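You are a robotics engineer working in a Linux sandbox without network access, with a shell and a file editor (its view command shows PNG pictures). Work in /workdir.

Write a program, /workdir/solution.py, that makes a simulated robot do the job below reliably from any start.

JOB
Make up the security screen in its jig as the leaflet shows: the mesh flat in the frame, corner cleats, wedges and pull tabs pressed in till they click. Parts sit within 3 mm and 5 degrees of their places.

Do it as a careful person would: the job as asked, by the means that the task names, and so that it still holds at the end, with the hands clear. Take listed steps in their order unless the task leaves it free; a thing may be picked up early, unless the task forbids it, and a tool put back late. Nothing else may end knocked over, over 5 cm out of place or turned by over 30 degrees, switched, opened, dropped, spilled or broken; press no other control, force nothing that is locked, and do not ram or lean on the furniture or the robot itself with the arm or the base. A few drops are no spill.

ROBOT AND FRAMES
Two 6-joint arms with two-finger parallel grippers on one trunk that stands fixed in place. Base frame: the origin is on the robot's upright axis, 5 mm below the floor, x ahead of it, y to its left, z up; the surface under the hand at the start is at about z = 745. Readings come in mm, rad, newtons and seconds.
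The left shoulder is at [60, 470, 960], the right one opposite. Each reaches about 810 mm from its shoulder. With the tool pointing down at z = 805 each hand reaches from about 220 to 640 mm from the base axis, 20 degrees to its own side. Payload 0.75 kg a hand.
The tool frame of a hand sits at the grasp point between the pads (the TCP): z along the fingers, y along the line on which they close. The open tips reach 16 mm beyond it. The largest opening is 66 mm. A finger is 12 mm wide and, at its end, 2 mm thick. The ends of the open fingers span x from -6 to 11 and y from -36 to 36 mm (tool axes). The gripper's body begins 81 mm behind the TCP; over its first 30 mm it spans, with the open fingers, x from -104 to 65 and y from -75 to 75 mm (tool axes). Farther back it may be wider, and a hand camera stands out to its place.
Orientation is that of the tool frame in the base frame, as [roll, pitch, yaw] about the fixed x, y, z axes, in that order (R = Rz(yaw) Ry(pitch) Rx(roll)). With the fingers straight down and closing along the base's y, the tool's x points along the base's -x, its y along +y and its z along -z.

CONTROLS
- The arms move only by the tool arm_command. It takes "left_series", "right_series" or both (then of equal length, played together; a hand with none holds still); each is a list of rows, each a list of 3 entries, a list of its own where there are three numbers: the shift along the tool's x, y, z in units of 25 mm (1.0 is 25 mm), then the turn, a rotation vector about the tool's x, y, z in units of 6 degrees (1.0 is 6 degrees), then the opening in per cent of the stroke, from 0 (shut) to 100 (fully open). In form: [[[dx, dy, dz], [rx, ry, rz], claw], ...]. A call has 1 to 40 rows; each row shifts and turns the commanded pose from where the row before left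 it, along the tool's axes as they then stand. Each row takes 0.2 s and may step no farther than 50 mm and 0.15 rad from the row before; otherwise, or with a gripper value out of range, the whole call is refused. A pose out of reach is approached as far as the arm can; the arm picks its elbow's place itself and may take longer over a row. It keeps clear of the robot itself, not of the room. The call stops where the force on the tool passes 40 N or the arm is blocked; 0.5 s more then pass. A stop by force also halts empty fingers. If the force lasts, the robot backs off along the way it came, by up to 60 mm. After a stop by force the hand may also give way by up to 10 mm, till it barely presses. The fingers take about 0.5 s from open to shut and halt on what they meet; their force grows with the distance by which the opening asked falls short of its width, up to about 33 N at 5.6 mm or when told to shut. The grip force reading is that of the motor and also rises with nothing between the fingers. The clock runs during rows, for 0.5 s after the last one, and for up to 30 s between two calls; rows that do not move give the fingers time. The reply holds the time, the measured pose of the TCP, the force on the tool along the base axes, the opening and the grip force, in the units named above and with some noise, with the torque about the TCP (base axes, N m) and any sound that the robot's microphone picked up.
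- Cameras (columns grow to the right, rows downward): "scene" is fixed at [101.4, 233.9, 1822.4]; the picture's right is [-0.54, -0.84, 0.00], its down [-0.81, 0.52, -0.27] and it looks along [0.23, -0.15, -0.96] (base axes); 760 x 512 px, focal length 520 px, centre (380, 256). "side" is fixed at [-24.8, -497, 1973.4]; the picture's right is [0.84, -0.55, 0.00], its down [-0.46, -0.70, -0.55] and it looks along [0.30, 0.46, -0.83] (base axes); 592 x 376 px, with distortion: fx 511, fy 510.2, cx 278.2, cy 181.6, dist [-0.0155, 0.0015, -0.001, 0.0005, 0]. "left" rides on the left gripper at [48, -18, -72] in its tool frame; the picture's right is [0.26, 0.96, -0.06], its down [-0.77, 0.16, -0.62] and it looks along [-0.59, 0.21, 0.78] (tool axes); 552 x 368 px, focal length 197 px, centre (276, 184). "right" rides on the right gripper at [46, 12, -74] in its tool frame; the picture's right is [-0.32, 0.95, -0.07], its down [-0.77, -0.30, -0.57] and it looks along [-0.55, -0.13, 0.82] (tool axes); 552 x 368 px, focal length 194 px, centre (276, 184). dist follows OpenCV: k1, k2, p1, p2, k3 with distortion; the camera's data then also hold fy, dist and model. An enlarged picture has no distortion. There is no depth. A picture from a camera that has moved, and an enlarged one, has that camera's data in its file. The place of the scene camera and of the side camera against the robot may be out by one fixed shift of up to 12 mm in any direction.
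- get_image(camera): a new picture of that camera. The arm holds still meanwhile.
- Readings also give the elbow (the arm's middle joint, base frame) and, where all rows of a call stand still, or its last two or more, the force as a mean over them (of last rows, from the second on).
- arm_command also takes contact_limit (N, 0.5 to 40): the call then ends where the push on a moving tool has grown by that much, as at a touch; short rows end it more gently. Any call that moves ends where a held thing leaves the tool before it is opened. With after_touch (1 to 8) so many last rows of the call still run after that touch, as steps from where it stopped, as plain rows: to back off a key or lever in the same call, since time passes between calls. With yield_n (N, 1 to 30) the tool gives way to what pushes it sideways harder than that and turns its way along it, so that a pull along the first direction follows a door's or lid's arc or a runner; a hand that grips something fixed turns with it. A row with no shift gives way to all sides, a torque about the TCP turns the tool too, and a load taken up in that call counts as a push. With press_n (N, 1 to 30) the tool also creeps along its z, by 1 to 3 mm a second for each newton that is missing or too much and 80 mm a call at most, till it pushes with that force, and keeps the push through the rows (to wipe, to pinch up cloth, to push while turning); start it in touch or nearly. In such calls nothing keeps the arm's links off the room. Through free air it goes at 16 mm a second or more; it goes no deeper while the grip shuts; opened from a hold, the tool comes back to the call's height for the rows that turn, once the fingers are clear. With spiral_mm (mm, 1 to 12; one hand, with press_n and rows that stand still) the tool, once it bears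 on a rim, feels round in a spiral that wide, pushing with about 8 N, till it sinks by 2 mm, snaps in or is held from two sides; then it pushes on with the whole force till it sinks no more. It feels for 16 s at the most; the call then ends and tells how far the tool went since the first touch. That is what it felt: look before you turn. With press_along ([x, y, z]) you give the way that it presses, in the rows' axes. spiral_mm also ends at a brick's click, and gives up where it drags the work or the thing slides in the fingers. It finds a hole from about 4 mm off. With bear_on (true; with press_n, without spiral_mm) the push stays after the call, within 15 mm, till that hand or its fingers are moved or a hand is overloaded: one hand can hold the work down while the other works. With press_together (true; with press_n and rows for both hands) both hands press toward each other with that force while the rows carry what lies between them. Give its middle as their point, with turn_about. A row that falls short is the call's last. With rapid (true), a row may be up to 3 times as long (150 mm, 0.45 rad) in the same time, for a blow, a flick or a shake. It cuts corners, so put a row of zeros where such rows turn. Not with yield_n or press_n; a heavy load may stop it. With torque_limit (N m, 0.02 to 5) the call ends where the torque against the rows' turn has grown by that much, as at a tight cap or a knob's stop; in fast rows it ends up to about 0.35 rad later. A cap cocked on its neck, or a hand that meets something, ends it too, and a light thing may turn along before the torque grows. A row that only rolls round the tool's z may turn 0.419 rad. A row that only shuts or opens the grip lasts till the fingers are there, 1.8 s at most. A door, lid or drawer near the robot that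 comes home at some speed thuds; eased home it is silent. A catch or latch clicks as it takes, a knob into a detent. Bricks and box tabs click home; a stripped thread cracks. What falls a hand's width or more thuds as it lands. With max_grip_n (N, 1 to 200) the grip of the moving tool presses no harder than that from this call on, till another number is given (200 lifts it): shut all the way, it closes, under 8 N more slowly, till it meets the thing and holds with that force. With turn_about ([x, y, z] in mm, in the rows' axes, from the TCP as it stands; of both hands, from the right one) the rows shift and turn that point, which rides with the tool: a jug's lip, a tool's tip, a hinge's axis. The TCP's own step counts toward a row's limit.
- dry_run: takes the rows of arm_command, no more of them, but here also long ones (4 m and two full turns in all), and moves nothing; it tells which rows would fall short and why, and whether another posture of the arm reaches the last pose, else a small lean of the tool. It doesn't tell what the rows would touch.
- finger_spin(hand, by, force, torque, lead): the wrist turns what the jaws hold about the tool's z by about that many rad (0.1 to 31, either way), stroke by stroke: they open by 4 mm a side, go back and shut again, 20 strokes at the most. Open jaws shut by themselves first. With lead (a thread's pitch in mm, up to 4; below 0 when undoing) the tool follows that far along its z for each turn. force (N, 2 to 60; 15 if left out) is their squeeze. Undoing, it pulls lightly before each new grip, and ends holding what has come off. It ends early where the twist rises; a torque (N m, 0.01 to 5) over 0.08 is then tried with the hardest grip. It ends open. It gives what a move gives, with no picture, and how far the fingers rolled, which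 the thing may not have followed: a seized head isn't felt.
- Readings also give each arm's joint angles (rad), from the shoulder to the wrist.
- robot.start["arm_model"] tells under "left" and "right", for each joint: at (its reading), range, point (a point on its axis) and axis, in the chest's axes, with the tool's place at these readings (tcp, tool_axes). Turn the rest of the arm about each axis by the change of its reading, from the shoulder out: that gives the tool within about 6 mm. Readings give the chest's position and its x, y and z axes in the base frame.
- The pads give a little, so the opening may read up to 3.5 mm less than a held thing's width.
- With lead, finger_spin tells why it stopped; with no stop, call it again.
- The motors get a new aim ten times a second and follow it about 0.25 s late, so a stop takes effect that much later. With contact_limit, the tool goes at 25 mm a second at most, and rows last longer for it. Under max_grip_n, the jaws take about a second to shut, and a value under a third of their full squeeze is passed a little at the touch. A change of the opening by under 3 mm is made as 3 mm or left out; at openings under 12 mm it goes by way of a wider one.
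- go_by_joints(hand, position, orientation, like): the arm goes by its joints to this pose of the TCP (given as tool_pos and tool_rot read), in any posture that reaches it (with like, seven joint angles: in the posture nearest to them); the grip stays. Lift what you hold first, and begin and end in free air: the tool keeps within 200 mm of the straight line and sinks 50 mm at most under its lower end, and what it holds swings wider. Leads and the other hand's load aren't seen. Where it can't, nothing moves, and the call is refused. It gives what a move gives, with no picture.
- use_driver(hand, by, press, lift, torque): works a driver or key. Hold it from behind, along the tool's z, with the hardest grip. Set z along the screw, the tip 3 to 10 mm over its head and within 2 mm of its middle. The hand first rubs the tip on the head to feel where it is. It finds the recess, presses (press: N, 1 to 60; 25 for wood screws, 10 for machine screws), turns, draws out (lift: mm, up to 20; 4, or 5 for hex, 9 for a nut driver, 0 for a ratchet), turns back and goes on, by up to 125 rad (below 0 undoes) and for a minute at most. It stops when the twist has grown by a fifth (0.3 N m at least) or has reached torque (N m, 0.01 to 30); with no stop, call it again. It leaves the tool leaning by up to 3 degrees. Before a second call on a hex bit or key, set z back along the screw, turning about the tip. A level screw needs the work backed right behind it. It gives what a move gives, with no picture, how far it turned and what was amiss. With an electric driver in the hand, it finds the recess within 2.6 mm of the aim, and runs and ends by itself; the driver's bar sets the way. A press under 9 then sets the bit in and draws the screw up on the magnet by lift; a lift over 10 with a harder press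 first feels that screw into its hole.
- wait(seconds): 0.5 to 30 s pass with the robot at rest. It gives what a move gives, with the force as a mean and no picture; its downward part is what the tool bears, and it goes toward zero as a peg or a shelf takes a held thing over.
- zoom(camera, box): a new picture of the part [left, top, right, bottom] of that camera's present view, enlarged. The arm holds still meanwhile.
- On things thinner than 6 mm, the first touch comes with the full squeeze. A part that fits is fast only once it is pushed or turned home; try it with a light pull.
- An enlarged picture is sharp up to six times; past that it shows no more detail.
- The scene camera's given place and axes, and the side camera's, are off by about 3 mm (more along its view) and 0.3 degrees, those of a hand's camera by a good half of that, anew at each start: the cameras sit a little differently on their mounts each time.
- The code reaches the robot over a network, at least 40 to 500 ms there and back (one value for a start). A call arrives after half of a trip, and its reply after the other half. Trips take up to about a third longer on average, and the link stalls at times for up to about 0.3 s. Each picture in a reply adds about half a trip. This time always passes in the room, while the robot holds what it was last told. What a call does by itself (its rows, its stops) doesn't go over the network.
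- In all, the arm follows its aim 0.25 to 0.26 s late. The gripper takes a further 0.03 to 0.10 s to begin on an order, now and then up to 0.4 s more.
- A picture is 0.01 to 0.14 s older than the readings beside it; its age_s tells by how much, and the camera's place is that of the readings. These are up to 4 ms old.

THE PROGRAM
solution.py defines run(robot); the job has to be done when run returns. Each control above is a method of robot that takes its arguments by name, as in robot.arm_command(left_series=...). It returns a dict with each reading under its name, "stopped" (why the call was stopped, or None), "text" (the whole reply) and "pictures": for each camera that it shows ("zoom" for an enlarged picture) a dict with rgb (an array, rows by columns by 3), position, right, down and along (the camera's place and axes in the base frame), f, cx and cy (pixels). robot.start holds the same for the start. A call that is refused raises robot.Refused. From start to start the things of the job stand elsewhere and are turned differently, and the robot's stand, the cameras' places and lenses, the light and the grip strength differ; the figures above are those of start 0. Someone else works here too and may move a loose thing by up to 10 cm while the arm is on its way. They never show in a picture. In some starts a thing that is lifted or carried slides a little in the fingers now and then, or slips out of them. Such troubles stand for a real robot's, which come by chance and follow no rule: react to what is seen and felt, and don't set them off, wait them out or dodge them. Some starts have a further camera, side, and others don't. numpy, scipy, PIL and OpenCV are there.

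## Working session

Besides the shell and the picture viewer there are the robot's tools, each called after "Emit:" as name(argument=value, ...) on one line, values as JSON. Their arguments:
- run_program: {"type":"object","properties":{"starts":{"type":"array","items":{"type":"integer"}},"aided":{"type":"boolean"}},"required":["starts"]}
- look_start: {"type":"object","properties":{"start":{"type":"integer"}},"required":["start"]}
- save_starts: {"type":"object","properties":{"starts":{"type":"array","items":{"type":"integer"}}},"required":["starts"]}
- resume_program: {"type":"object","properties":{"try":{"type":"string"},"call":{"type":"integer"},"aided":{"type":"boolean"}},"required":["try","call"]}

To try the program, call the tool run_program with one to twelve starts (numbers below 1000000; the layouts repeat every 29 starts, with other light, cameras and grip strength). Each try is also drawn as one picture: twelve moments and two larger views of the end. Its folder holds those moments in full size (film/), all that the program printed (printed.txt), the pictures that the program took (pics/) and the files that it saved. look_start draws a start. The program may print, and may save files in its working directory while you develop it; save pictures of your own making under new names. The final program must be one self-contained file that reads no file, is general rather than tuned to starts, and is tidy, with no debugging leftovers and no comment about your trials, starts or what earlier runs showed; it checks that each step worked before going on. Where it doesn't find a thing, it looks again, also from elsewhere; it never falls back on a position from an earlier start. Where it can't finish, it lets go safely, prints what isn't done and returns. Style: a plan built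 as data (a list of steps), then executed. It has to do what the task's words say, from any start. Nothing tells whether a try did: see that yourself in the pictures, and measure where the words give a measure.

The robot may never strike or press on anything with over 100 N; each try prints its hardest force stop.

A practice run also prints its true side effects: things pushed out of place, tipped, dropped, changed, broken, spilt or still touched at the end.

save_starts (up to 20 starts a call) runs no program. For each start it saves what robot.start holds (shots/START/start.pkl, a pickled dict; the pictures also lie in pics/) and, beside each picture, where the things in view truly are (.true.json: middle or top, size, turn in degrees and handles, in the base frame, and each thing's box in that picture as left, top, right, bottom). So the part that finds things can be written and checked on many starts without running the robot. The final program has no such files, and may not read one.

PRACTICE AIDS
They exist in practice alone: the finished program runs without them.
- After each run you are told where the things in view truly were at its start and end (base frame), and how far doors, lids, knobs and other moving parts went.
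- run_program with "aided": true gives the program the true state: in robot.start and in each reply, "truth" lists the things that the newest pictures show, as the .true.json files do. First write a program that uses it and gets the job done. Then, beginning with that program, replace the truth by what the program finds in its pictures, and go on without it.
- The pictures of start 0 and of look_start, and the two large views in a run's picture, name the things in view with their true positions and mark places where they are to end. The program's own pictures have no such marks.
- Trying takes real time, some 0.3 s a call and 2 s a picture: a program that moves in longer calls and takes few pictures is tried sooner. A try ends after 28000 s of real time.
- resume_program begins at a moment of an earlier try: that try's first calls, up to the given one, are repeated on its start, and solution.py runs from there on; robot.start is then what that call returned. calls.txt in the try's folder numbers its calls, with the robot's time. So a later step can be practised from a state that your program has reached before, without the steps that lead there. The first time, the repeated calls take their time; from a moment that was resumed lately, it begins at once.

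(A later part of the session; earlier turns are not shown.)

```bash
cd /workdir && ls && wc -l src/*.py && cat src/a_geom.py src/b_shape.py src/e_kin.py && cat dev/x4.py
```

```text
dev
pics
runs
shots
solution.py
src
start0
tools
   94 src/a_geom.py
  205 src/b_shape.py
  234 src/c_match.py
  315 src/d_bench.py
  107 src/e_kin.py
  190 src/f_arm.py
  292 src/g_plan.py
  423 src/h_work.py
 1860 total
"""Makes up the small security screen in its jig, in the order of the leaflet.

Every part has a solid model.  The scene camera finds the jig and the loose parts; the hand cameras
match the same models' edges to steer the fingers onto a part and the held part into its seat.
Lengths are in mm, angles in rad, poses are 4 x 4 matrices.
"""
import contextlib
import copy
import functools
import itertools
import re
from collections import namedtuple

import cv2
import numpy as np
from scipy.spatial.transform import Rotation

DEG = np.pi / 180
X, Y, Z = np.eye(3)
SHOULDERS = {'left': np.array([60.0, 470.0, 960.0]), 'right': np.array([60.0, -470.0, 960.0])}


class Trouble(Exception):
    """Something did not work out as it should."""


class Lost(Trouble):
    """It is no longer known where a thing is."""

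    def __init__(self, thing, how):
        super().__init__(f'the {thing.kind.name} {how}')
        self.thing = thing


# ---------------------------------------------------------------- poses

def unit(v):
    return v / np.maximum(np.linalg.norm(v, axis=-1, keepdims=True), 1e-12)


def shift(x, y=None, z=None):
    pose = np.eye(4)
    pose[:3, 3] = x if y is None else (x, y, z)
    return pose


def turn(vector, about=None):
    """The turn by a rotation vector about a point."""
    pose = np.eye(4)
    pose[:3, :3] = cv2.Rodrigues(np.asarray(vector, float))[0]
    if about is not None:
        pose[:3, 3] = about - pose[:3, :3] @ about
    return pose


def inv(pose):
    back = np.eye(4)
    back[:3, :3] = pose[:3, :3].T
    back[:3, 3] = -pose[:3, :3].T @ pose[:3, 3]
    return back


def apply(pose, points):
    return np.asarray(points, float) @ pose[:3, :3].T + pose[:3, 3]


def rotvec(pose):
    return Rotation.from_matrix(pose[:3, :3]).as_rotvec()


def twisted(pose, twist, about=None):
    """The pose shifted by twist[:3] and turned by twist[3:] about a point (its origin by default)."""
    return shift(twist[:3]) @ turn(twist[3:], pose[:3, 3] if about is None else about) @ pose


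def twist_between(start, end, about=None):
    about = start[:3, 3] if about is None else about
    motion = end @ inv(start)
    return np.r_[apply(motion, about) - about, rotvec(motion)]


def apart(first, second, points):
    """How far the points of a body move, at most, along each axis between two of its poses."""
    return np.abs(apply(first, points) - apply(second, points)).max(0)


def heading(pose):
    return np.arctan2(pose[1, 0], pose[0, 0])


def wrap(angle):
    return (angle + np.pi) % (2 * np.pi) - np.pi


# ---------------------------------------------------------------- solid models

# A solid is a convex body through rings of equally many points; its edges may be rounded.
Solid = namedtuple('Solid', 'rings colour rounding', defaults=(0.0,))
Body = namedtuple('Body', 'shape pose')

GREY, YELLOW, BROWN, GREEN = (120, 120, 118), (215, 180, 105), (190, 140, 80), (48, 92, 60)
WHITE, DARK, STEEL, BLACK = (225, 222, 210), (58, 58, 56), (66, 66, 62), (44, 44, 44)


def block(xs, ys, zs, colour, rounding=0.0, top=None, foot=None):
    """A box; top and foot give the width and height of a chamfer there."""
    (x0, x1), (y0, y1), (z0, z1) = sorted(xs), sorted(ys), zs
    levels = [(z0, foot[0]), (z0 + foot[1], 0)] if foot else [(z0, 0)]
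    levels += [(z1 - top[1], 0), (z1, top[0])] if top else [(z1, 0)]
    return Solid([[(x0 + d, y0 + d, z), (x1 - d, y0 + d, z), (x1 - d, y1 - d, z), (x0 + d, y1 - d, z)]
                  for z, d in levels], colour, rounding)


def faces_and_edges(rings):
    """The planes of a convex solid, and its edges with the normals of the two faces beside each."""
    count, sides = rings.shape[:2]
    following = np.roll(rings, -1, 1)
    walls = np.cross(following[1:] - rings[:-1], rings[1:] - following[:-1]).reshape(-1, 3)
    lids = [np.cross(ring[1] - ring[0], ring[2] - ring[0]) for ring in (rings[0], rings[-1])]
    anchors = np.vstack([rings[:-1].reshape(-1, 3), rings[0, 0], rings[-1, 0]])
    normals = unit(np.vstack([walls, lids]))
    normals *= np.sign(((anchors - rings.mean((0, 1))) * normals).sum(1))[:, None]
    edges = []
    for level, i in itertools.product(range(count), range(sides)):
        below = (level - 1) * sides + i if level else -2
        above = level * sides + i if level < count - 1 else -1
        edges.append((rings[level, i], following[level, i], normals[below], normals[above]))
        if level < count - 1:
            beside = level * sides + (i - 1) % sides
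            edges.append((rings[level, i], rings[level + 1, i], normals[beside], normals[above]))
    return np.c_[normals, (normals * anchors).sum(1)], edges


class Shape:
    """A union of solids, with points sampled along their edges."""
    SPACING = 1.2

    def __init__(self, solids, scale=1.0):
        planes, rows, corners = [], [], []
        for solid in solids:
            rings = np.array(solid.rings, float) * scale
            faces, edges = faces_and_edges(rings)
            planes.append(faces)
            corners.append(rings.reshape(-1, 3))
            for a, b, first, second in edges:
                count = max(1, round(np.linalg.norm(b - a) / self.SPACING))
                points = a + np.outer((np.arange(count) + 0.5) / count, b - a)
                rows.append(np.c_[points, np.tile(np.r_[unit(b - a), first, second, solid.rounding], (count, 1))])
        most = max(len(faces) for faces in planes)
        planes = np.array([faces[np.arange(most) % len(faces)] for faces in planes])
        self.normals, self.offsets = planes[..., :3], planes[..., 3]
        self.colours = np.array([solid.colour for solid in solids], float)
        self.lows, self.highs = (np.array([pick(c, axis=0) for c in corners]) for pick in (np.min, np.max))
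        self.corners = np.vstack(corners)
        self.low, self.high = self.corners.min(0), self.corners.max(0)
        self.middle = (self.low + self.high) / 2
        self.radius = np.linalg.norm(self.high - self.low) / 2
        rows = np.vstack(rows)
        self.points, self.tangents, self.first, self.second = np.split(rows[:, :12], 4, axis=1)
        self.rounding = rows[:, 12]
        self.rank = np.arange(len(rows)) * 0.6180339887 % 1
        self.probes = np.vstack([self.corners, self.points[self.rank < 0.2]])

    def distance(self, points, within=30.0):
        """About how far the points lie outside the shape, up to a limit; below zero inside."""
        result = np.full(len(points), within)
        near = np.flatnonzero(((points > self.low - within) & (points < self.high + within)).all(1))
        if len(near):
            heights = (points[near] @ self.normals.reshape(-1, 3).T).reshape(-1, *self.offsets.shape)
            result[near] = np.minimum((heights - self.offsets).max(2).min(1), within)
        return result

    def cast(self, eye, rays):
        """For the rays that hit the shape: their numbers, lengths, and the normals and colours they meet."""
        rays = np.where(np.abs(rays) < 1e-9, 1e-9, rays)

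        def passes(low, high, directions):
            a, b = (low - eye) / directions, (high - eye) / directions
            return np.maximum(np.minimum(a, b).max(-1), 0) <= np.maximum(a, b).min(-1)

        near = np.flatnonzero(passes(self.low, self.high, rays))
        ray, solid = np.nonzero(passes(self.lows, self.highs, rays[near, None]))
        ray = near[ray]
        rate = np.einsum('nkj,nj->nk', self.normals[solid], rays[ray])
        rate = np.where(np.abs(rate) < 1e-12, 1e-12, rate)
        crossing = (self.offsets - self.normals @ eye)[solid] / rate
        entries = np.where(rate < 0, crossing, -np.inf)
        length = entries.max(1)
        hits = np.flatnonzero((length > 0) & (length < np.where(rate > 0, crossing, np.inf).min(1)))
        hits = hits[np.argsort(length[hits])]
        hits = hits[np.unique(ray[hits], return_index=True)[1]]
        return ray[hits], length[hits], self.normals[solid[hits], entries[hits].argmax(1)], self.colours[solid[hits]]


def gap(body, others, within=30.0):
    """About how far a body is from the nearest of the others, up to a limit."""
    least = within
    for other in others:
        motion = inv(other.pose) @ body.pose
        spacing = np.linalg.norm(apply(motion, body.shape.middle) - other.shape.middle)
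        if spacing < body.shape.radius + other.shape.radius + within:
            least = min(least, other.shape.distance(apply(motion, body.shape.probes), within).min(),
                        body.shape.distance(apply(inv(motion), other.shape.probes), within).min())
    return least


SIDES = (1, -1)
QUARTERS = tuple(itertools.product(SIDES, SIDES))
FRAME_LONG, FRAME_SHORT = 120.0, 90.0
BAR_WIDTH, BAR_HEIGHT, BAR_FLOOR, BAR_LEDGE = 36.0, 14.0, 6.0, 11.4
PLATE, STOP_HEIGHT, REST_HEIGHT, BOARD_FLOOR, WIRE_PITCH = 12.0, 6.8, 26.5, 9.0, 3.0


def jig_solids():
    """Origin in the middle of the plate's top, x along the long bars."""
    solids = [block((-140, 140), (-110, 110), (-PLATE, 0), YELLOW, 1.5)]
    stops = (((120.4, 134.4), (44.4, 104.4)), ((74.4, 122.4), (90.4, 104.4)), ((58, 83.6), (28, 53.6)))
    for (a, b), (xs, ys) in itertools.product(QUARTERS, stops):
        solids.append(block(np.multiply(a, xs), np.multiply(b, ys), (0, STOP_HEIGHT), BROWN, top=(2, 3)))
    return solids


def bar_solids(half, pocket):
    """Origin under the middle of the outer wall, y inward."""
    steps = (0, 2.4, 14.8, 20.9, 27.3, 29.3, BAR_WIDTH)
    heights = (BAR_HEIGHT, BAR_FLOOR, BAR_HEIGHT, BAR_FLOOR, BAR_HEIGHT, BAR_LEDGE)
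    solids = [Solid([[(end * (half - 0.35 - y), y, z) for y, z in ((a, 0), (b, 0), (b, h), (a, h))]
                     for end in SIDES], GREEN) for a, b, h in zip(steps, steps[1:], heights)]
    ribs = [block((end * 13.3, end * 19), (2.4, 14.8), (BAR_FLOOR, BAR_HEIGHT), GREEN) for end in SIDES]
    return solids + ribs * pocket


def cleat_solids():
    """Origin under the outer corner, the legs along x and y."""
    head, plug = ((0.3, 48.3), (0.3, 15.2)), ((2.7, 47.3), (2.7, 14.5))
    return ([block(*head[::way], (7.8, 15.6), WHITE, 1.0) for way in SIDES]
            + [block(*plug[::way], (0, 7.8), WHITE, foot=(1.2, 1.8)) for way in SIDES])


def wedge_solids(half, tongue):
    """Origin under the middle of the tongue, x along it."""
    return [block((-half, half), (-8, 8), (7, 15), DARK, 1.5),
            block((-tongue, tongue), (-3, 3), (0, 7), DARK, foot=(1.1, 1.4))]


def tab_solids():
    """Origin under the middle of the plug, x along it."""
    return [block((-13, 13), (-5.8, 5.8), (0, 7.8), DARK, foot=(1.2, 1.8)),
            block((-16, 16), (-6.7, 6.7), (7.8, 12), DARK, 0.9),
            block((-13, 13), (-3.5, 3.5), (12, 28.6), DARK, 2.0)]


def mesh_solids():
    return [block((-90, 90), (-60, 60), (0, 2), STEEL)]


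def rest_solids():
    """The room that the rest takes up under the mesh, however it is turned."""
    ring = [(62, -26), (62, 26), (38, 50), (-38, 50), (-62, 26), (-62, -26), (-38, -50), (38, -50)]
    return [Solid([[(x, y, z) for x, y in ring] for z in (0, REST_HEIGHT - 3)], BROWN)]


def board_solids():
    """Origin under the middle of the wedge board, x along its four grooves."""
    walls = (-78, -66.3, -59.7, -24.3, -17.7, 17.7, 24.3, 59.7, 66.3, 78)
    return ([block((-70, 70), (-78, 78), (0, BOARD_FLOOR), YELLOW)]
            + [block((-70, 70), ys, (BOARD_FLOOR, 16), YELLOW) for ys in zip(walls[::2], walls[1::2])])


TIP = np.array([3.4, 0.0, 15.4])
FINGER_SECTIONS = ((15.4, -1.3, 8.6, -0.1, 0.7), (-30, -16.3, 17.9, 3.6, 20.5), (-62, -30, 26, 5, 36))


@functools.lru_cache(maxsize=200)
def finger_shape(opening, sections=FINGER_SECTIONS):
    """Both fingers in the tool frame."""
    solids = []
    for side in SIDES:
        rings = [[(x, side * (opening / 2 + y), z) for x, y in ((x0, y0), (x1, y0), (x1, y1), (x0, y1))]
                 for z, x0, x1, y0, y1 in sections]
        solids += [Solid(pair, BLACK) for pair in zip(rings, rings[1:])]
    return Shape(solids)


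GRIPPER = Shape([block((-104, 65), (-75, 75), (-111, -81), BLACK), block((-60, 60), (-60, 60), (-230, -111), BLACK),
                 block((28, 68), (-42, 42), (-81, -60), BLACK)])


def column_solids():
    """The room that an arm keeps free round its own foot; origin at the shoulder."""
    angles = np.arange(8) * np.pi / 4
    return [Solid([[(97 * np.cos(a), 97 * np.sin(a), z) for a in angles] for z in (-220, 40)], BLACK)]


def leaflet_solids():
    """Origin under the middle of the lower edge; it leans back along y."""
    return [Solid([[(x, 0, 0), (x, 155, 270), (x, 220, 0)] for x in (-225, 225)], WHITE)]


# ---------------------------------------------------------------- kinematics

UPPER_ARM, CRANK, FOREARM, HAND = 305.85, 0.196, 300.0, 199.75
JOINT_LOW = np.array([-2.9, -1.7, 0.25, -2.9, 0.2, -2.9])
JOINT_HIGH = np.array([2.9, 1.168, 2.64, 2.9, 2.09, 2.9])
DOWN = np.diag([-1.0, 1, -1, 1])


def chain(side, joints):
    """The tool pose, and the twist about the tool's origin that each joint makes."""
    pose, origins, axes = shift(SHOULDERS[side]), [], []
    angles = joints + np.array([0, CRANK, -CRANK, 0, 0, 0])
    for angle, axis, length in zip(angles, (Z, Y, Y, Z, Y, Z), (0, UPPER_ARM, FOREARM, 0, 0, HAND)):
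        origins.append(pose[:3, 3])
        axes.append(pose[:3, :3] @ axis)
        pose = pose @ turn(angle * axis) @ shift(length * Z)
    return pose, np.c_[np.cross(axes, pose[:3, 3] - origins), axes].T


def joints_of(side, poses):
    """The joint angles for one or many tool poses; the elbow is straight where they are out of reach."""
    wrist = poses[..., :3, 3] - HAND * poses[..., :3, 2] - SHOULDERS[side]
    x, y, z = np.moveaxis(wrist, -1, 0)
    cosine = (x * x + y * y + z * z - UPPER_ARM ** 2 - FOREARM ** 2) / (2 * UPPER_ARM * FOREARM)
    waist, bend = np.arctan2(y, x), np.arccos(np.clip(cosine, -1, 1))
    lean = np.arctan2(np.hypot(x, y), z) - np.arctan2(FOREARM * np.sin(bend), UPPER_ARM + FOREARM * np.cos(bend))
    forearm = Rotation.from_euler('ZY', np.stack([waist, lean + bend], -1)).as_matrix()
    hand = np.swapaxes(forearm, -1, -2) @ poses[..., :3, :3]
    return np.stack([waist, lean - CRANK, bend + CRANK, np.arctan2(hand[..., 1, 2], hand[..., 0, 2]),
                     np.arccos(np.clip(hand[..., 2, 2], -1, 1)), np.arctan2(hand[..., 2, 1], -hand[..., 2, 0])], -1)


class Calibration:
    """Where the tool and its camera truly are for given joint readings; it learns from each picture."""
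    OFFSETS, SAG, BASE, SCALE, CAMERA = slice(0, 6), slice(6, 10), slice(10, 16), 16, slice(17, 23)
    DOUBTS = np.r_[0.012, 0.012, 0.012, 0.04, 0.04, 0.05, 0.005, 0.005, 0.012, 0.005,
                   [8.0] * 3, [0.005] * 3, 0.006, [1.6] * 3, [0.003] * 3]
    ANCHOR = np.array([480.0, 0.0, 760.0])

    def __init__(self, side, mount):
        self.side, self.mount = side, mount
        self.values, self.covariance = np.zeros_like(self.DOUBTS), np.diag(self.DOUBTS ** 2)
        self.last_place = self.ANCHOR

    def errors(self, joints, values):
        """True joint angles less their readings."""
        _, shoulder, elbow, roll, pitch, _ = np.moveaxis(joints, -1, 0)
        fore = np.sin(shoulder + elbow)
        loads = (np.sin(shoulder + CRANK), fore, -fore * np.sin(roll) * np.sin(pitch),
                 fore * np.cos(roll) * np.cos(pitch) + np.cos(shoulder + elbow) * np.sin(pitch))
        errors = np.zeros_like(joints) + values[self.OFFSETS]
        errors[..., 1:5] += np.stack(loads, -1) * values[self.SAG]
        return errors

    def base(self, values):
        return twisted(np.eye(4), values[self.BASE], self.ANCHOR)

    def in_world(self, pose, values):
        return self.base(values) @ shift((pose[:3, 3] - self.ANCHOR) * values[self.SCALE]) @ pose

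    def tool(self, joints):
        return self.in_world(chain(self.side, joints + self.errors(joints, self.values))[0], self.values)

    def camera_in_tool(self, values):
        return twisted(self.mount, values[self.CAMERA])

    def camera(self, joints, values):
        tool = chain(self.side, joints + self.errors(joints, values))[0]
        return self.in_world(tool @ self.camera_in_tool(values), values)

    def joints(self, poses):
        """The readings at which the tool truly has these poses."""
        poses = inv(self.base(self.values)) @ poses
        poses[..., :3, 3] = self.ANCHOR + (poses[..., :3, 3] - self.ANCHOR) / (1 + self.values[self.SCALE])
        true = joints_of(self.side, poses)
        return true - self.errors(true - self.values[self.OFFSETS], self.values)

    def rates(self, camera, pivot):
        """The twist of a camera pose, given as a function of the values, for a change of each value."""
        pose, steps = camera(self.values), np.diag(self.DOUBTS * 0.01)
        return np.array([twist_between(pose, camera(self.values + step), pivot) / step.sum() for step in steps]).T

    def wander(self, place):
        """The scene camera's map is not quite true to scale, so it holds less well far from the last look."""
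        self.covariance[self.BASE, self.BASE] += doubt_of(0.003 * np.linalg.norm(place - self.last_place), 0)
        self.last_place = place

    def learn(self, view, camera, pivot, landmarks, others, play=doubt_of(0.25, 0.08), least=0.45):
        """Corrects the values and the view's pose by where the landmarks show, given the play that they have.

        The match that is returned holds the motion that remains for the landmarks; it is None if they don't show.
        """
        rates = self.rates(camera, pivot)
        doubt = 2 * rates @ self.covariance @ rates.T + play + doubt_of(0.7, 0.25)
        before = view.pose = camera(self.values)
        found = match([(view, others)], landmarks, pivot, doubt)
        if found.share < least or found.count < 15:
            return None
        seen = -twist_between(np.eye(4), found.motion, pivot)
        damping = np.linalg.inv(np.eye(6) + 0.2 * found.information @ play) * 0.2
        pull = damping @ (found.information + np.linalg.inv(doubt)) @ seen
        self.covariance = np.linalg.inv(np.linalg.inv(self.covariance) + rates.T @ damping @ found.information @ rates)
        self.values = self.values + self.covariance @ rates.T @ pull
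        view.pose = camera(self.values)
        return found._replace(motion=view.pose @ inv(before) @ found.motion)


import pickle
def run(robot):
    rng=np.random.default_rng(int(abs(robot.start['left_tool_pos'][0]*10))); out=[]; f=Fitter(robot)
    for a in f.arms: f.park(a)
    for a in f.arms:
        way=np.sign(SHOULDERS[a.side][1])
        f.travel(a,shift(400,way*250,900)@turn(-way*.5*Z)@DOWN); n=0
        while n<330:
            x,y=rng.uniform(190,370),way*rng.uniform(-130,640)
            az=np.arctan2(y-way*470,x-60)
            P=shift(x,y,rng.uniform(750,800))@turn(az*Z)@turn(DEG*np.array([rng.uniform(-25,25),rng.uniform(-40,20),0]))@turn(rng.uniform(-2.6,2.6)*Z)@DOWN
            if strain(a,P)==np.inf or not hand_fits(P,30,[]): continue
            q=joints_of(a.side,P); rows=[]; aim=a.aim; n+=1
            for j in [*np.linspace(a.joints,joints_of(a.side,shift(30,0,70)@P),4)[1:],q]:
                m=chain(a.side,j)[0]; row=inv(aim)@m; aim=m
                rows.append([(row[:3,3]/25).tolist(),(rotvec(row)/(6*DEG)).tolist(),50])
            out.append((a.side,P,robot.dry_run(**{a.side+'_series':rows})['text']))
    pickle.dump(out,open('dry.pkl','wb'))
```

```bash
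cd /workdir && cat src/f_arm.py src/g_plan.py
```

```text
# ---------------------------------------------------------------- moving an arm

def stride(first, second):
    """The length of a step between two tool poses; a turn counts like the arc of a 330 mm lever."""
    twist = twist_between(first, second)
    return max(np.linalg.norm(twist[:3]), 330 * np.linalg.norm(twist[3:]))


class Arm:
    """One arm with its gripper and camera.  Poses are the tool's true ones, on the scene camera's map.

    Friction makes each joint trail its command by a lag that depends on the way it last moved; the lags are
    learnt as the arm goes and added to the commands.  The joints are springs, so a force is a further offset.
    """
    STROKE = 65.9
    FAST, BRISK, SLOW = 36.0, 15.0, 5.0
    HOOK = np.array([14, 26, 24, 24, 24, 26]) / 1000
    LAG_LIMIT = np.array([25, 55, 55, 60, 45, 35]) / 1000
    STIFFNESS = np.array([100, 260, 200, 25, 100, 18]) * 1000.0

    def __init__(self, robot, side):
        self.robot, self.side = robot, side
        self.joints = self.width = None
        self.clicks = self.knocks = 0
        self.note(robot.start)
        self.aim, self.opening, self.adrift = chain(side, self.joints)[0], self.STROKE, True
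        self.calibration = Calibration(side, inv(self.aim) @ View(robot.start['pictures'][side]).told)
        self.lags = np.array([[-5, -30, -13, -2, -3, -5], [5, -5, -2, 2, 3, 5]]) / 1000
        self.ways = np.zeros(6)
        self.load = self.load_in_tool = self.load_width = None

    def note(self, reply):
        """Takes in the readings; gives the reason if the robot stopped."""
        pose = shift(reply[f'{self.side}_tool_pos'])
        pose[:3, :3] = Rotation.from_euler('xyz', reply[f'{self.side}_tool_rot']).as_matrix()
        self.joints, self.width = joints_of(self.side, pose), reply[f'{self.side}_grip_width']
        self.clicks += bool(re.search('heard.*(snap|click)', reply['text']))
        return reply['stopped']

    @property
    def pose(self):
        return self.calibration.tool(self.joints)

    @property
    def tip(self):
        return apply(self.pose, TIP)

    @property
    def fingers(self):
        return Body(finger_shape(round(2 * self.width) / 2), self.pose)

    def joints_for(self, pose):
        return np.clip(self.calibration.joints(pose), JOINT_LOW, JOINT_HIGH)

    def give(self, force):
        """The offsets of the joints' commands that make the fingertips push with this force."""
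        pose, rates = chain(self.side, self.joints)
        return rates.T @ np.r_[force, np.cross(pose[:3, :3] @ TIP, force)] / self.STIFFNESS

    def lose_aim(self):
        self.aim, self.adrift = chain(self.side, self.joints + self.lags.mean(0))[0], True

    def anchor(self):
        """Restates the commanded pose, which a stop leaves unknown.  The tool has to be in free air."""
        if self.adrift:
            self.lose_aim()
            angles, posture = Rotation.from_matrix(self.aim[:3, :3]).as_euler('xyz'), np.insert(self.joints, 2, 0)
            with contextlib.suppress(self.robot.Refused):
                self.adrift = bool(self.note(self.robot.go_by_joints(
                    hand=self.side, position=self.aim[:3, 3].tolist(), orientation=angles.tolist(), like=posture.tolist())))

    def send(self, aims, touching=False):
        """Commands these poses in turn; tells whether all went through.  Only an intended touch may stop them."""
        rows, claw = [], float(np.clip(100 * self.opening / self.STROKE, 0, 100))
        for aim in aims:
            count = int(stride(self.aim, aim) / 48) + 1
            for step in [twist_between(self.aim, aim) / count] * count:
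                row, self.aim = inv(self.aim) @ twisted(self.aim, step), twisted(self.aim, step)
                rows.append([(row[:3, 3] / 25).tolist(), (rotvec(row) / (6 * DEG)).tolist(), claw])
        for first in range(0, len(rows), 40):
            stop = self.note(self.robot.arm_command(**{f'{self.side}_series': rows[first:first + 40]})) or ''
            if stop:
                self.lose_aim()
            if self.load and ('left the tool' in stop or self.width < self.load_width - 4):
                thing, self.load = self.load, None
                raise Lost(thing, 'slipped out of the fingers')
            if stop and not touching:
                self.knocks += 1
                raise Trouble(f'the {self.side} arm was {stop.split(";")[0]}')
            if stop:
                return False
        return True

    def follow(self, *legs, force=np.zeros(3), touching=False):
        """Goes straight in joint space along legs of (joints, mm a row)."""
        start, aims, give = self.joints, [], self.give(force)
        for end, pace in legs:
            poses = [chain(self.side, joints)[0] for joints in np.linspace(start, end, 5)]
            count = max(1, round(4 * max(map(stride, poses, poses[1:])) / pace))
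            for joints in np.linspace(start, end, count + 1)[1:]:
                self.ways = np.clip(self.ways + (end - start) / count / 0.0015, -1, 1)
                lag = self.lags.mean(0) + self.ways * (self.lags[1] - self.lags[0]) / 2
                aims.append(chain(self.side, joints + lag + give)[0])
            start = end
        return self.send(aims, touching)

    def arrive(self, pose, legs=()):
        """Comes down on the pose through free air with every joint on the move, and learns the lags from it."""
        goal = self.joints_for(pose)
        back = self.joints_for(shift(14 * Z) @ pose) - goal
        rising = (back < 0.004).astype(int)
        hook = goal + (1 - 2 * rising) * np.maximum(np.abs(back), self.HOOK)
        self.follow(*legs, (hook, self.BRISK), (hook, self.BRISK), (goal, 9.0))
        miss = goal - self.joints
        if np.abs(miss).max() > 0.08:
            self.lose_aim()
            self.knocks += 1
            raise Trouble(f'the {self.side} arm did not get where it was sent')
        self.lags += np.clip(miss, -0.015, 0.015) * np.where(rising == [[0], [1]], 0.6, 0.2)
        self.lags = np.clip(self.lags, -self.LAG_LIMIT, self.LAG_LIMIT)

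    def settle(self, pose, points, tolerance):
        """Repeats the arrival until these points of the tool frame lie within the tolerance, which widens."""
        for attempt in range(10):
            if (apart(self.pose, pose, points) < np.multiply(tolerance, 1.14 ** attempt)).all():
                return
            self.arrive(pose)
        raise Trouble(f'the {self.side} arm does not come to rest where it should')

    def glide(self, step, pace=SLOW):
        """Shifts the tool in a straight line; it may touch things on the way."""
        count = int(np.linalg.norm(step) / 25) + 1
        legs = [(self.joints_for(shift(step * (k + 1) / count) @ self.pose), pace) for k in range(count)]
        return self.follow(*legs, touching=True)

    def sink(self, depth):
        """Lowers the fingertips by this much, or till they bear lightly on something."""
        height = self.tip[2] - depth
        going = self.glide(-depth * Z)
        for _ in range(2):
            if going and self.tip[2] > height + 1.0:
                going = self.send([shift(max(height - self.tip[2], -2.5) * Z) @ self.aim], touching=True)

    def press(self, most):
        """Bears down ever harder, up to about this force or till something clicks, and lets off again."""
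        start, give, clicks, tip = joints_of(self.side, self.aim), self.give(-Z), self.clicks, self.tip
        for force in np.linspace(0, most, int(np.ceil(most / 6)) + 1)[1:]:
            if not self.send([chain(self.side, start + (force - less) * give)[0] for less in (2.5, 0)], touching=True):
                return self.clicks > clicks
            if self.clicks > clicks or np.linalg.norm(self.tip - tip) > 9:
                break
        self.send([chain(self.side, start + share * force * give)[0] for share in (0.6, 0.3, 0)], touching=True)
        return self.clicks > clicks

    def drag(self, pose, load):
        """Takes the tool to the pose with the fingertips bearing on something, pulling as much as friction asks."""
        goal, pull = apply(pose, TIP), np.zeros(3)
        way = unit((goal - self.tip) * (1, 1, 0))
        for _ in range(10 + int(np.linalg.norm(goal - self.tip) / 8)):
            tip, left = self.tip, twist_between(self.pose, pose, self.tip) * (1, 1, 0, 1, 1, 1)
            step = left * min(1, 15 / max(np.linalg.norm(left[:3]), 1))
            joints = self.joints_for(twisted(self.pose, step, tip))
            if not self.follow((joints, self.SLOW), force=pull - load * Z, touching=True):
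                return
            short = (tip + step[:3] - self.tip) * (1, 1, 0)
            pull += unit(short) * min(0.5 + 0.2 * np.linalg.norm(short), 1.5)
            if (goal - self.tip) @ way < 0.4 or np.linalg.norm(pull) > 1.3 * load or abs(goal - self.tip)[2] > 9:
                break
        self.follow((self.joints, self.SLOW), force=-load * Z, touching=True)

    def grip(self, opening):
        self.opening = opening
        self.send([self.aim] * 2)

    def picture(self):
        view = View(self.robot.get_image(camera=self.side)['pictures'][self.side])
        self.joints = joints_of(self.side, view.told @ inv(self.calibration.mount))
        view.pose = self.camera(self.calibration.values)
        self.calibration.wander(self.pose[:3, 3])
        return view

    def camera(self, values):
        return self.calibration.camera(self.joints, values)

    def learn_fingers(self, view):
        """Finds the camera's place on the gripper from how it sees the fingers."""
        tips, roots = (Body(finger_shape(self.width, FINGER_SECTIONS[k:k + 2]), np.eye(4)) for k in (0, 1))
        self.calibration.learn(view, self.calibration.camera_in_tool, TIP, [tips], [roots], doubt_of(0.5, 0.2))


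# ---------------------------------------------------------------- choosing grips, ways and resting places

# pose: of the tool in the part's frame; opening: before the fingers shut; depth: of the fingertips below the top.
Grip = namedtuple('Grip', 'pose width opening depth cost')
Hold = namedtuple('Hold', 'cost arm grip pose')
Move = namedtuple('Move', 'cost arm thing grip goal manner')
LEANS = (0, 10, -10, 20, -20, 28, -28, 35, -35, 41, -41, 46, -46)
RELEASE_ROOM, RELAY_COST = 7.0, 2.0
BITE, LOOSE, STEEP, SLOPE = 14.0, 17.0, 40 * DEG, 17 * DEG


def pinches(spots, width, depth, rolls=(0,), yaw=0.0, leans=LEANS, room=11.0, spare=0.0):
    """Grips across a part; a spot is the point between the fingertips, at their least height, with its cost."""
    grips = []
    for (*spot, cost), lean, roll, flip in itertools.product(spots, leans, rolls, (0, np.pi)):
        rise = max(width / 2 * np.sin(abs(roll) * DEG), spare) + 5 * np.sin(abs(lean) * DEG)
        pose = (shift(spot + rise * Z) @ turn(yaw * Z) @ turn(roll * DEG * X) @ turn(lean * DEG * Y)
                @ turn(flip * Z) @ DOWN @ shift(-TIP))
        camera_low = max(0, -pose[2, 0])
        grips.append(Grip(pose, width, width + room, depth,
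                          cost + (lean / 45) ** 2 + 2 * camera_low ** 2 + abs(roll) / 6))
    return grips


def spots_along(offsets, y, z, lever):
    return [(way * x, y, z, (x / lever) ** 2) for x in offsets for way in SIDES[:1 + bool(x)]]


@functools.lru_cache(maxsize=None)
def upright_grips(name, scale):
    """The grips on a part that stands as it does in the screen."""
    if 'bar' in name:
        offsets = scale * np.array((0, 20, 38, 52, 66) if 'long' in name else (0, 14, 30, 46))
        return pinches(spots_along(offsets, BAR_WIDTH / 2 * scale, 2.0, 42), BAR_WIDTH * scale, 12 * scale,
                       (0, 6, -6, 11, -11))
    rolls = (0, 7, -7, 14, -14)
    if 'wedge' in name:
        offsets = scale * np.array((0, 25, 50, 70, 90) if 'long' in name else (0, 22, 45))
        return pinches(spots_along(offsets, 0, 6.8 * scale, 70), 16 * scale, 8 * scale, rolls, spare=2.0)
    if name == 'cleat':
        spots = [(x * scale, 7.75 * scale, 7.6 * scale, ((x - 22) / 25) ** 2) for x in (25, 33, 41)]
        return [grip for legs, yaw in ((spots, 0), ([(y, x, z, cost) for x, y, z, cost in spots], np.pi / 2))
                for grip in pinches(legs, 15 * scale, 8 * scale, rolls, yaw, spare=2.0)]
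    return [grip for width, yaw, cost in ((7, 0, 0), (26, np.pi / 2, 0.3))
            for grip in pinches([(0, 0, 16 * scale, cost)], width * scale, 13 * scale, rolls, yaw)]


def toppled_grips(thing, scale):
    """For a thing that lies on another face: that face, grips to carry it, grips to roll it on, and the next face."""
    roll = np.arctan2(thing.pose[2, 1], thing.pose[2, 2]) / DEG
    if thing.kind.name == 'tab':
        faces, spots = (90, 0), [(0, -4.7 * scale, 1.5, 0)]
        sets = [pinches(spots, 26 * scale, 13 * scale, yaw=np.pi / 2, leans=leans, room=14)
                for leans in ((0, 15, -15, -30), (-33, -38, -42, -46))]
    elif 'wedge' in thing.kind.name:
        # The faces before and after, the width, and the tool's roll for rolling on.
        *faces, width, tilt = min(((49, 0, 17, 35), (90, 49, 15, 12), (180, 100, 16, 35)), key=lambda r: abs(r[0] - roll))
        spots = spots_along(scale * np.array((0, 25, 45)), 0, 1.8, 70)
        sets = [pinches(spots, width * scale, 15 * scale, (0, 8, -8)),
                pinches(spots, width * scale, 15 * scale, (tilt,), leans=LEANS[:5], room=7)]
    else:
        faces, sets = (roll, 0), [[], []]
    before, after = rolled(*faces)
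    frame = inv(lying(thing.kind.shape, before, 0, 0, 0, 0))
    return before, *([grip._replace(pose=frame @ grip.pose) for grip in grips] for grips in sets), after


def top_spots(kind):
    """Where the fingertips may press on a part, with the costs."""
    x, y, z = kind.shape.high
    if kind.name == 'cleat':
        return [(x * a, y * b, z, 0) for a, b in ((0.18, 0.18), (0.6, 0.16), (0.16, 0.6))]
    if kind.name == 'mesh':
        return [(a, b, z, (a * a + b * b) / 50 ** 2) for a in (0, 25, -25, 50, -50) for b in (0, 20, -20)]
    offsets = [0] if kind.name == 'tab' else x * np.array((0, 0.35, 0.7))
    return spots_along(offsets, kind.shape.middle[1], z, 70)


def touches(spots, opening=0.0):
    """Ways to set the lowest corners of the fingertips down on the spots."""
    grips = [grip for yaw in range(0, 180, 20) for grip in pinches(spots, 0.0, 0.0, yaw=yaw * DEG, room=opening)]
    return [grip._replace(pose=shift(5 * np.sign(grip.pose[2, 0].round(3)) * grip.pose[:3, 0] * (1, 1, 0)) @ grip.pose)
            for grip in grips]


def sheet_grips(shape):
    """Grips on the faces of the mesh, where it juts out farthest from its rest."""
    (x, y, z), grips = shape.high, []
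    spots = [(x, y * share, 180) for share in (0, 0.4, -0.4, 0.8, -0.8)] + [(x * way, y, 270) for way in (0.85, -0.85)]
    for (*spot, inward), swing, flip, way in itertools.product(spots, (0, 18, -18, 35, -35, 50, -50), SIDES, (0, np.pi)):
        pose = (turn(way * Z) @ shift(*spot, z / 2) @ turn((inward + swing) * DEG * Z) @ turn(np.pi / 2 * Y)
                @ turn(flip * np.pi / 2 * Z) @ shift(BITE * Z - TIP))
        if (np.abs(apply(pose, TIP)[:2]) < (x - 7, y - 7)).all():
            grips.append(Grip(pose, z, 2 * LOOSE, 0.0, (inv(pose)[0, 3] / 60) ** 2 + (swing / 70) ** 2))
    return grips


def sheet_path(body, grip, in_frame):
    """Tool poses from outside a lying sheet's edge to where the lower finger has tilted the sheet into the grip.

    The gripper is too broad to lie level this near the table, so it starts steeply and flattens as the edge rises.
    """
    flat = body.pose @ grip.pose
    edge, way = apply(flat, TIP - BITE * Z), unit(flat[:3, 2] * (1, 1, 0))
    beyond, axis = (corners_of(body) - edge) @ way, np.cross(Z, way)
    lever, lift = (beyond.max(), 13.0) if in_frame else (beyond.mean() + 45, 0.0)
    path = [shift((1 - share) * lift * Z) @ turn(share * SLOPE * axis, edge + lever * way)
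            @ turn((1 - share) * STEEP * axis, edge) @ shift((LOOSE - grip.width) / 2 * Z) @ flat
            for share in np.linspace(0, 1, 4)]
    return [shift(-28 * way) @ path[0], *path]


def strain(arm, poses):
    """How awkward these tool poses are for the arm; infinite out of its reach."""
    joints = arm.calibration.joints(poses)
    room = np.minimum(joints - JOINT_LOW, JOINT_HIGH - joints) / (0.4, 0.17, 0.45, 1.4, 0.25, 0.6)
    return np.where((room > 0.1).all(-1), 1.5 * (np.maximum(1 - room, 0) ** 2).sum(-1), np.inf)


def hand_fits(pose, opening, obstacles):
    """Whether the fingers and the gripper keep clear of the table and the obstacles."""
    parts = ((Body(GRIPPER, pose), 6.0), (Body(finger_shape(round(opening)), pose), -1.0))
    return (all(corners_of(body)[:, 2].min() > TABLE_HEIGHT + least for body, least in parts)
            and all(gap(body, obstacles, 8.0) > least for body, least in parts))


def alike(kind, pose):
    """The poses that look the same as this one."""
    return [pose, pose @ HALF_TURN][:1 + kind.symmetric]


def cheapest(options):
    return min(filter(None, options), key=lambda option: option.cost, default=None)


def holds(arms, poses, grips, obstacles, room=1.0):
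    """Yields the ways to hold a thing that has one of the poses, best first, with this much more opening."""
    found, table = [], np.array([grip.pose for grip in grips])
    for arm, pose in itertools.product(arms, poses) if grips else ():
        found += [Hold(cost + grip.cost, arm, grip, pose) for cost, grip in zip(strain(arm, pose @ table), grips)]
    for hold in sorted(found, key=lambda hold: hold.cost)[:400]:
        if hold.cost < np.inf and hand_fits(hold.pose @ hold.grip.pose, hold.grip.opening + room, obstacles):
            yield hold


def direct(bench, arm, thing, grips, seat):
    """The best move with which the arm takes the thing straight to its seat."""
    obstacles = bench.bodies(thing)
    costs = strain(arm, thing.pose @ np.array([grip.pose for grip in grips]))
    grips = [grip._replace(cost=grip.cost + cost / 2) for grip, cost in zip(grips, costs) if cost < np.inf]
    return next((Move(cost, arm, thing, grip, goal, 'seat')
                 for cost, _, grip, goal in holds([arm], alike(thing.kind, seat), grips, obstacles, -4.0)
                 if hand_fits(thing.pose @ grip.pose, grip.opening + 1, obstacles)), None)


def relay(bench, arms, thing, grips, face, later):
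    """The best move that lays the thing down on the face, such that one of the later holds can take it there."""
    obstacles = bench.bodies(thing)
    first = list(itertools.islice(holds(arms, [thing.pose], grips, obstacles), 240))
    first = first[:20] + first[20::5]
    places, crowding = bench.free_places(thing, face) if first and later else ([], [])
    if not len(places):
        return None
    costs = [np.array([hold.cost + strain(hold.arm, places @ hold.grip.pose) / 2 for hold in group])
             for group in (first, later)]
    bounds, best = crowding + costs[0].min(0) + costs[1].min(0), None

    def fitting(group, column, place):
        order = [k for k in np.argsort(column)[:8] if column[k] < np.inf]
        return next(((column[k], group[k]) for k in order
                     if hand_fits(place @ group[k].grip.pose, group[k].grip.opening + 3, obstacles)), (np.inf, None))

    for k in np.argsort(bounds)[:600]:
        if bounds[k] + RELAY_COST + 0.2 > (best.cost if best else 1e9):
            break
        (cost, hold), (more, _) = (fitting(group, table[:, k], places[k]) for group, table in zip((first, later), costs))
        cost += more + crowding[k] + RELAY_COST
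        if cost < (best.cost if best else np.inf):
            best = Move(cost, hold.arm, thing, hold.grip, places[k], 'relay')
    return best


def put_aside(bench, move):
    """A move that ends this one by laying its thing down wherever that is easy."""
    _, arm, thing, grip, *_ = move
    face = min(thing.kind.faces, key=lambda face: np.linalg.norm((face - arm.pose @ arm.load_in_tool)[2, :3]))
    places, crowding = bench.free_places(thing, face)
    costs = crowding + strain(arm, places @ inv(arm.load_in_tool)) if len(places) else []
    for k in np.argsort(costs)[:300]:
        if costs[k] < np.inf and hand_fits(places[k] @ inv(arm.load_in_tool), grip.opening, bench.bodies(thing)):
            return move._replace(goal=places[k])
    raise Trouble(f'there is no room for the {thing.kind.name}')


def haul(bench, arms, thing, grips):
    """The best move that drags the thing by its top to where it is easier to take."""
    obstacles, shape = bench.bodies(thing), thing.kind.shape
    hold = next(holds(arms, [thing.pose], touches(top_spots(thing.kind)), obstacles), None)
    fixed = bench.bodies(*(other for other in bench.things if not other.seated and other.kind.name not in ('board', 'mesh')))
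    moves = []
    for angle in range(0, 360, 30) if hold else ():
        way, cost = turn(angle * DEG * Z)[:3, 0], hold.cost + 2 * RELAY_COST
        for length in range(15, 100, 15):
            goal = shift(length * way) @ thing.pose
            if gap(Body(shape, shift(3 * Z) @ goal), fixed) < 2 or strain(hold.arm, goal @ hold.grip.pose) == np.inf:
                break
            cost += 0.1 + 4 * (gap(Body(shape, shift(3 * Z) @ goal), obstacles) < 2)
            if length % 30 == 0:
                later = next(holds([hold.arm], [goal], grips[::3], obstacles, 5.0), None)
                far = 15 + np.linalg.norm((goal[:3, 3] - SHOULDERS[hold.arm.side])[:2]) / 30
                moves.append(Move(cost + (later.cost if later else far), hold.arm, thing, hold.grip, goal, 'haul'))
    return cheapest(moves)


def part_move(bench, arms, things, seat, shunned):
    """The best move that takes one of the things to the seat, or nearer to that; None if there is none."""
    def wary(grips):
        return [grip._replace(cost=grip.cost + sum(stride(grip.pose, bad) < 90 for bad in shunned)) for grip in grips]

    def options(thing):
        """Yields the thing's moves, the more roundabout ones later."""
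        if thing.pose[2, 2] > 0.85:
            yield cheapest(direct(bench, arm, thing, grips, seat) for arm in arms)
            yield relay(bench, arms, thing, grips, np.eye(4), seating)
            yield haul(bench, arms, thing, grips)
            return
        thing.pose = max(alike(kind, thing.pose), key=lambda pose: pose[2, 1])
        face, carrying, rolling, next_face = toppled_grips(thing, bench.scale)
        last_roll = rolling and next_face[2, 2] > 0.9
        later = [Hold(grip.cost + RELAY_COST, arm, grip, None) for arm in arms for grip in rolling]
        yield cheapest(direct(bench, arm, thing, wary(rolling), seat) for arm in arms if last_roll)
        yield relay(bench, arms, thing, wary(rolling), next_face, seating if last_roll else later)
        yield None if moves else relay(bench, arms, thing, wary(carrying), face, later)

    kind, moves = things[0].kind, []
    grips = wary(upright_grips(kind.name, bench.scale))
    seating = list(itertools.islice(holds(arms, alike(kind, seat), grips, bench.bodies(*things), -4.0), 120))
    seating = seating[:20] + seating[20::5]
    for detours, found in enumerate(zip(*map(options, things)), 1):
        moves += filter(None, found)
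        if moves and seating and cheapest(moves).cost < seating[0].cost + detours * (RELAY_COST + 0.8):
            break
    return cheapest(moves)


def sheet_move(bench, arms, things, seat, shunned):
    """The best move that takes the mesh to its seat; None if there is none."""
    (thing,), found = things, []
    shape = thing.kind.shape
    for grip, goal in itertools.product(sheet_grips(shape), alike(thing.kind, seat)):
        paths = np.array([sheet_path(thing.body, grip, False), sheet_path(Body(shape, goal), grip, True)])
        cost = grip.cost + sum(stride(grip.pose, bad) < 90 for bad in shunned)
        found += [(Move(cost + strain(arm, paths.reshape(-1, 4, 4)).max(), arm, thing, grip, goal, 'spread'), paths)
                  for arm in arms]
    for move, paths in sorted(found, key=lambda pair: pair[0].cost):
        if move.cost < np.inf and all(hand_fits(pose, opening, bench.bodies(thing))
                                      for path, opening in zip(paths, (2 * LOOSE, LOOSE)) for pose in path):
            return move
    return None


def viewpoint(arm, point, height):
    """A tool pose this high above the point from which the hand's camera sees it."""
    x, y = (point - SHOULDERS[arm.side])[:2]
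    out = np.clip(np.hypot(x, y) + 20, 250, 600)
    return (shift(*SHOULDERS[arm.side][:2], point[2] + height) @ turn(np.arctan2(y, x) * Z) @ shift(out * X)
            @ turn(-max(out - 520, 0) / 400 * Y) @ DOWN)


def route(arm, goal, obstacles):
    """The lowest way through the air to above the goal, as legs for the arm."""
    carried = [Body(GRIPPER, np.eye(4)), Body(finger_shape(round(max(arm.width, arm.opening))), np.eye(4))]
    carried += [Body(arm.load.kind.shape, arm.load_in_tool)] if arm.load else []

    def lowest(pose):
        return min(apply(pose, corners_of(body))[:, 2].min() for body in carried) - TABLE_HEIGHT

    def room(pose):
        return min(lowest(pose) - 15, *(gap(Body(shape, pose @ place), obstacles) for shape, place in carried))

    trials = []
    for drawn_in, height in itertools.product((0, 0.25, 0.5), (55, 85, 130)):
        up, over = (arm.joints_for(shift(max(height - lowest(pose), 0) * Z) @ pose) for pose in (arm.pose, goal))
        middle = np.clip((up + over) / 2 + drawn_in * np.array([0, -0.6, 1, 0, -0.4, 0]), JOINT_LOW, JOINT_HIGH)
        samples = np.vstack([np.linspace(up, middle, 8), np.linspace(middle, over, 8)[1:]])
        trials.append((min(room(arm.calibration.tool(joints)) for joints in samples), up, middle, over))
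        if trials[-1][0] > 15:
            break
    _, up, middle, over = max(trials, key=lambda trial: trial[0])
    return [(up, Arm.BRISK), (middle, Arm.FAST), (over, Arm.FAST)]
```

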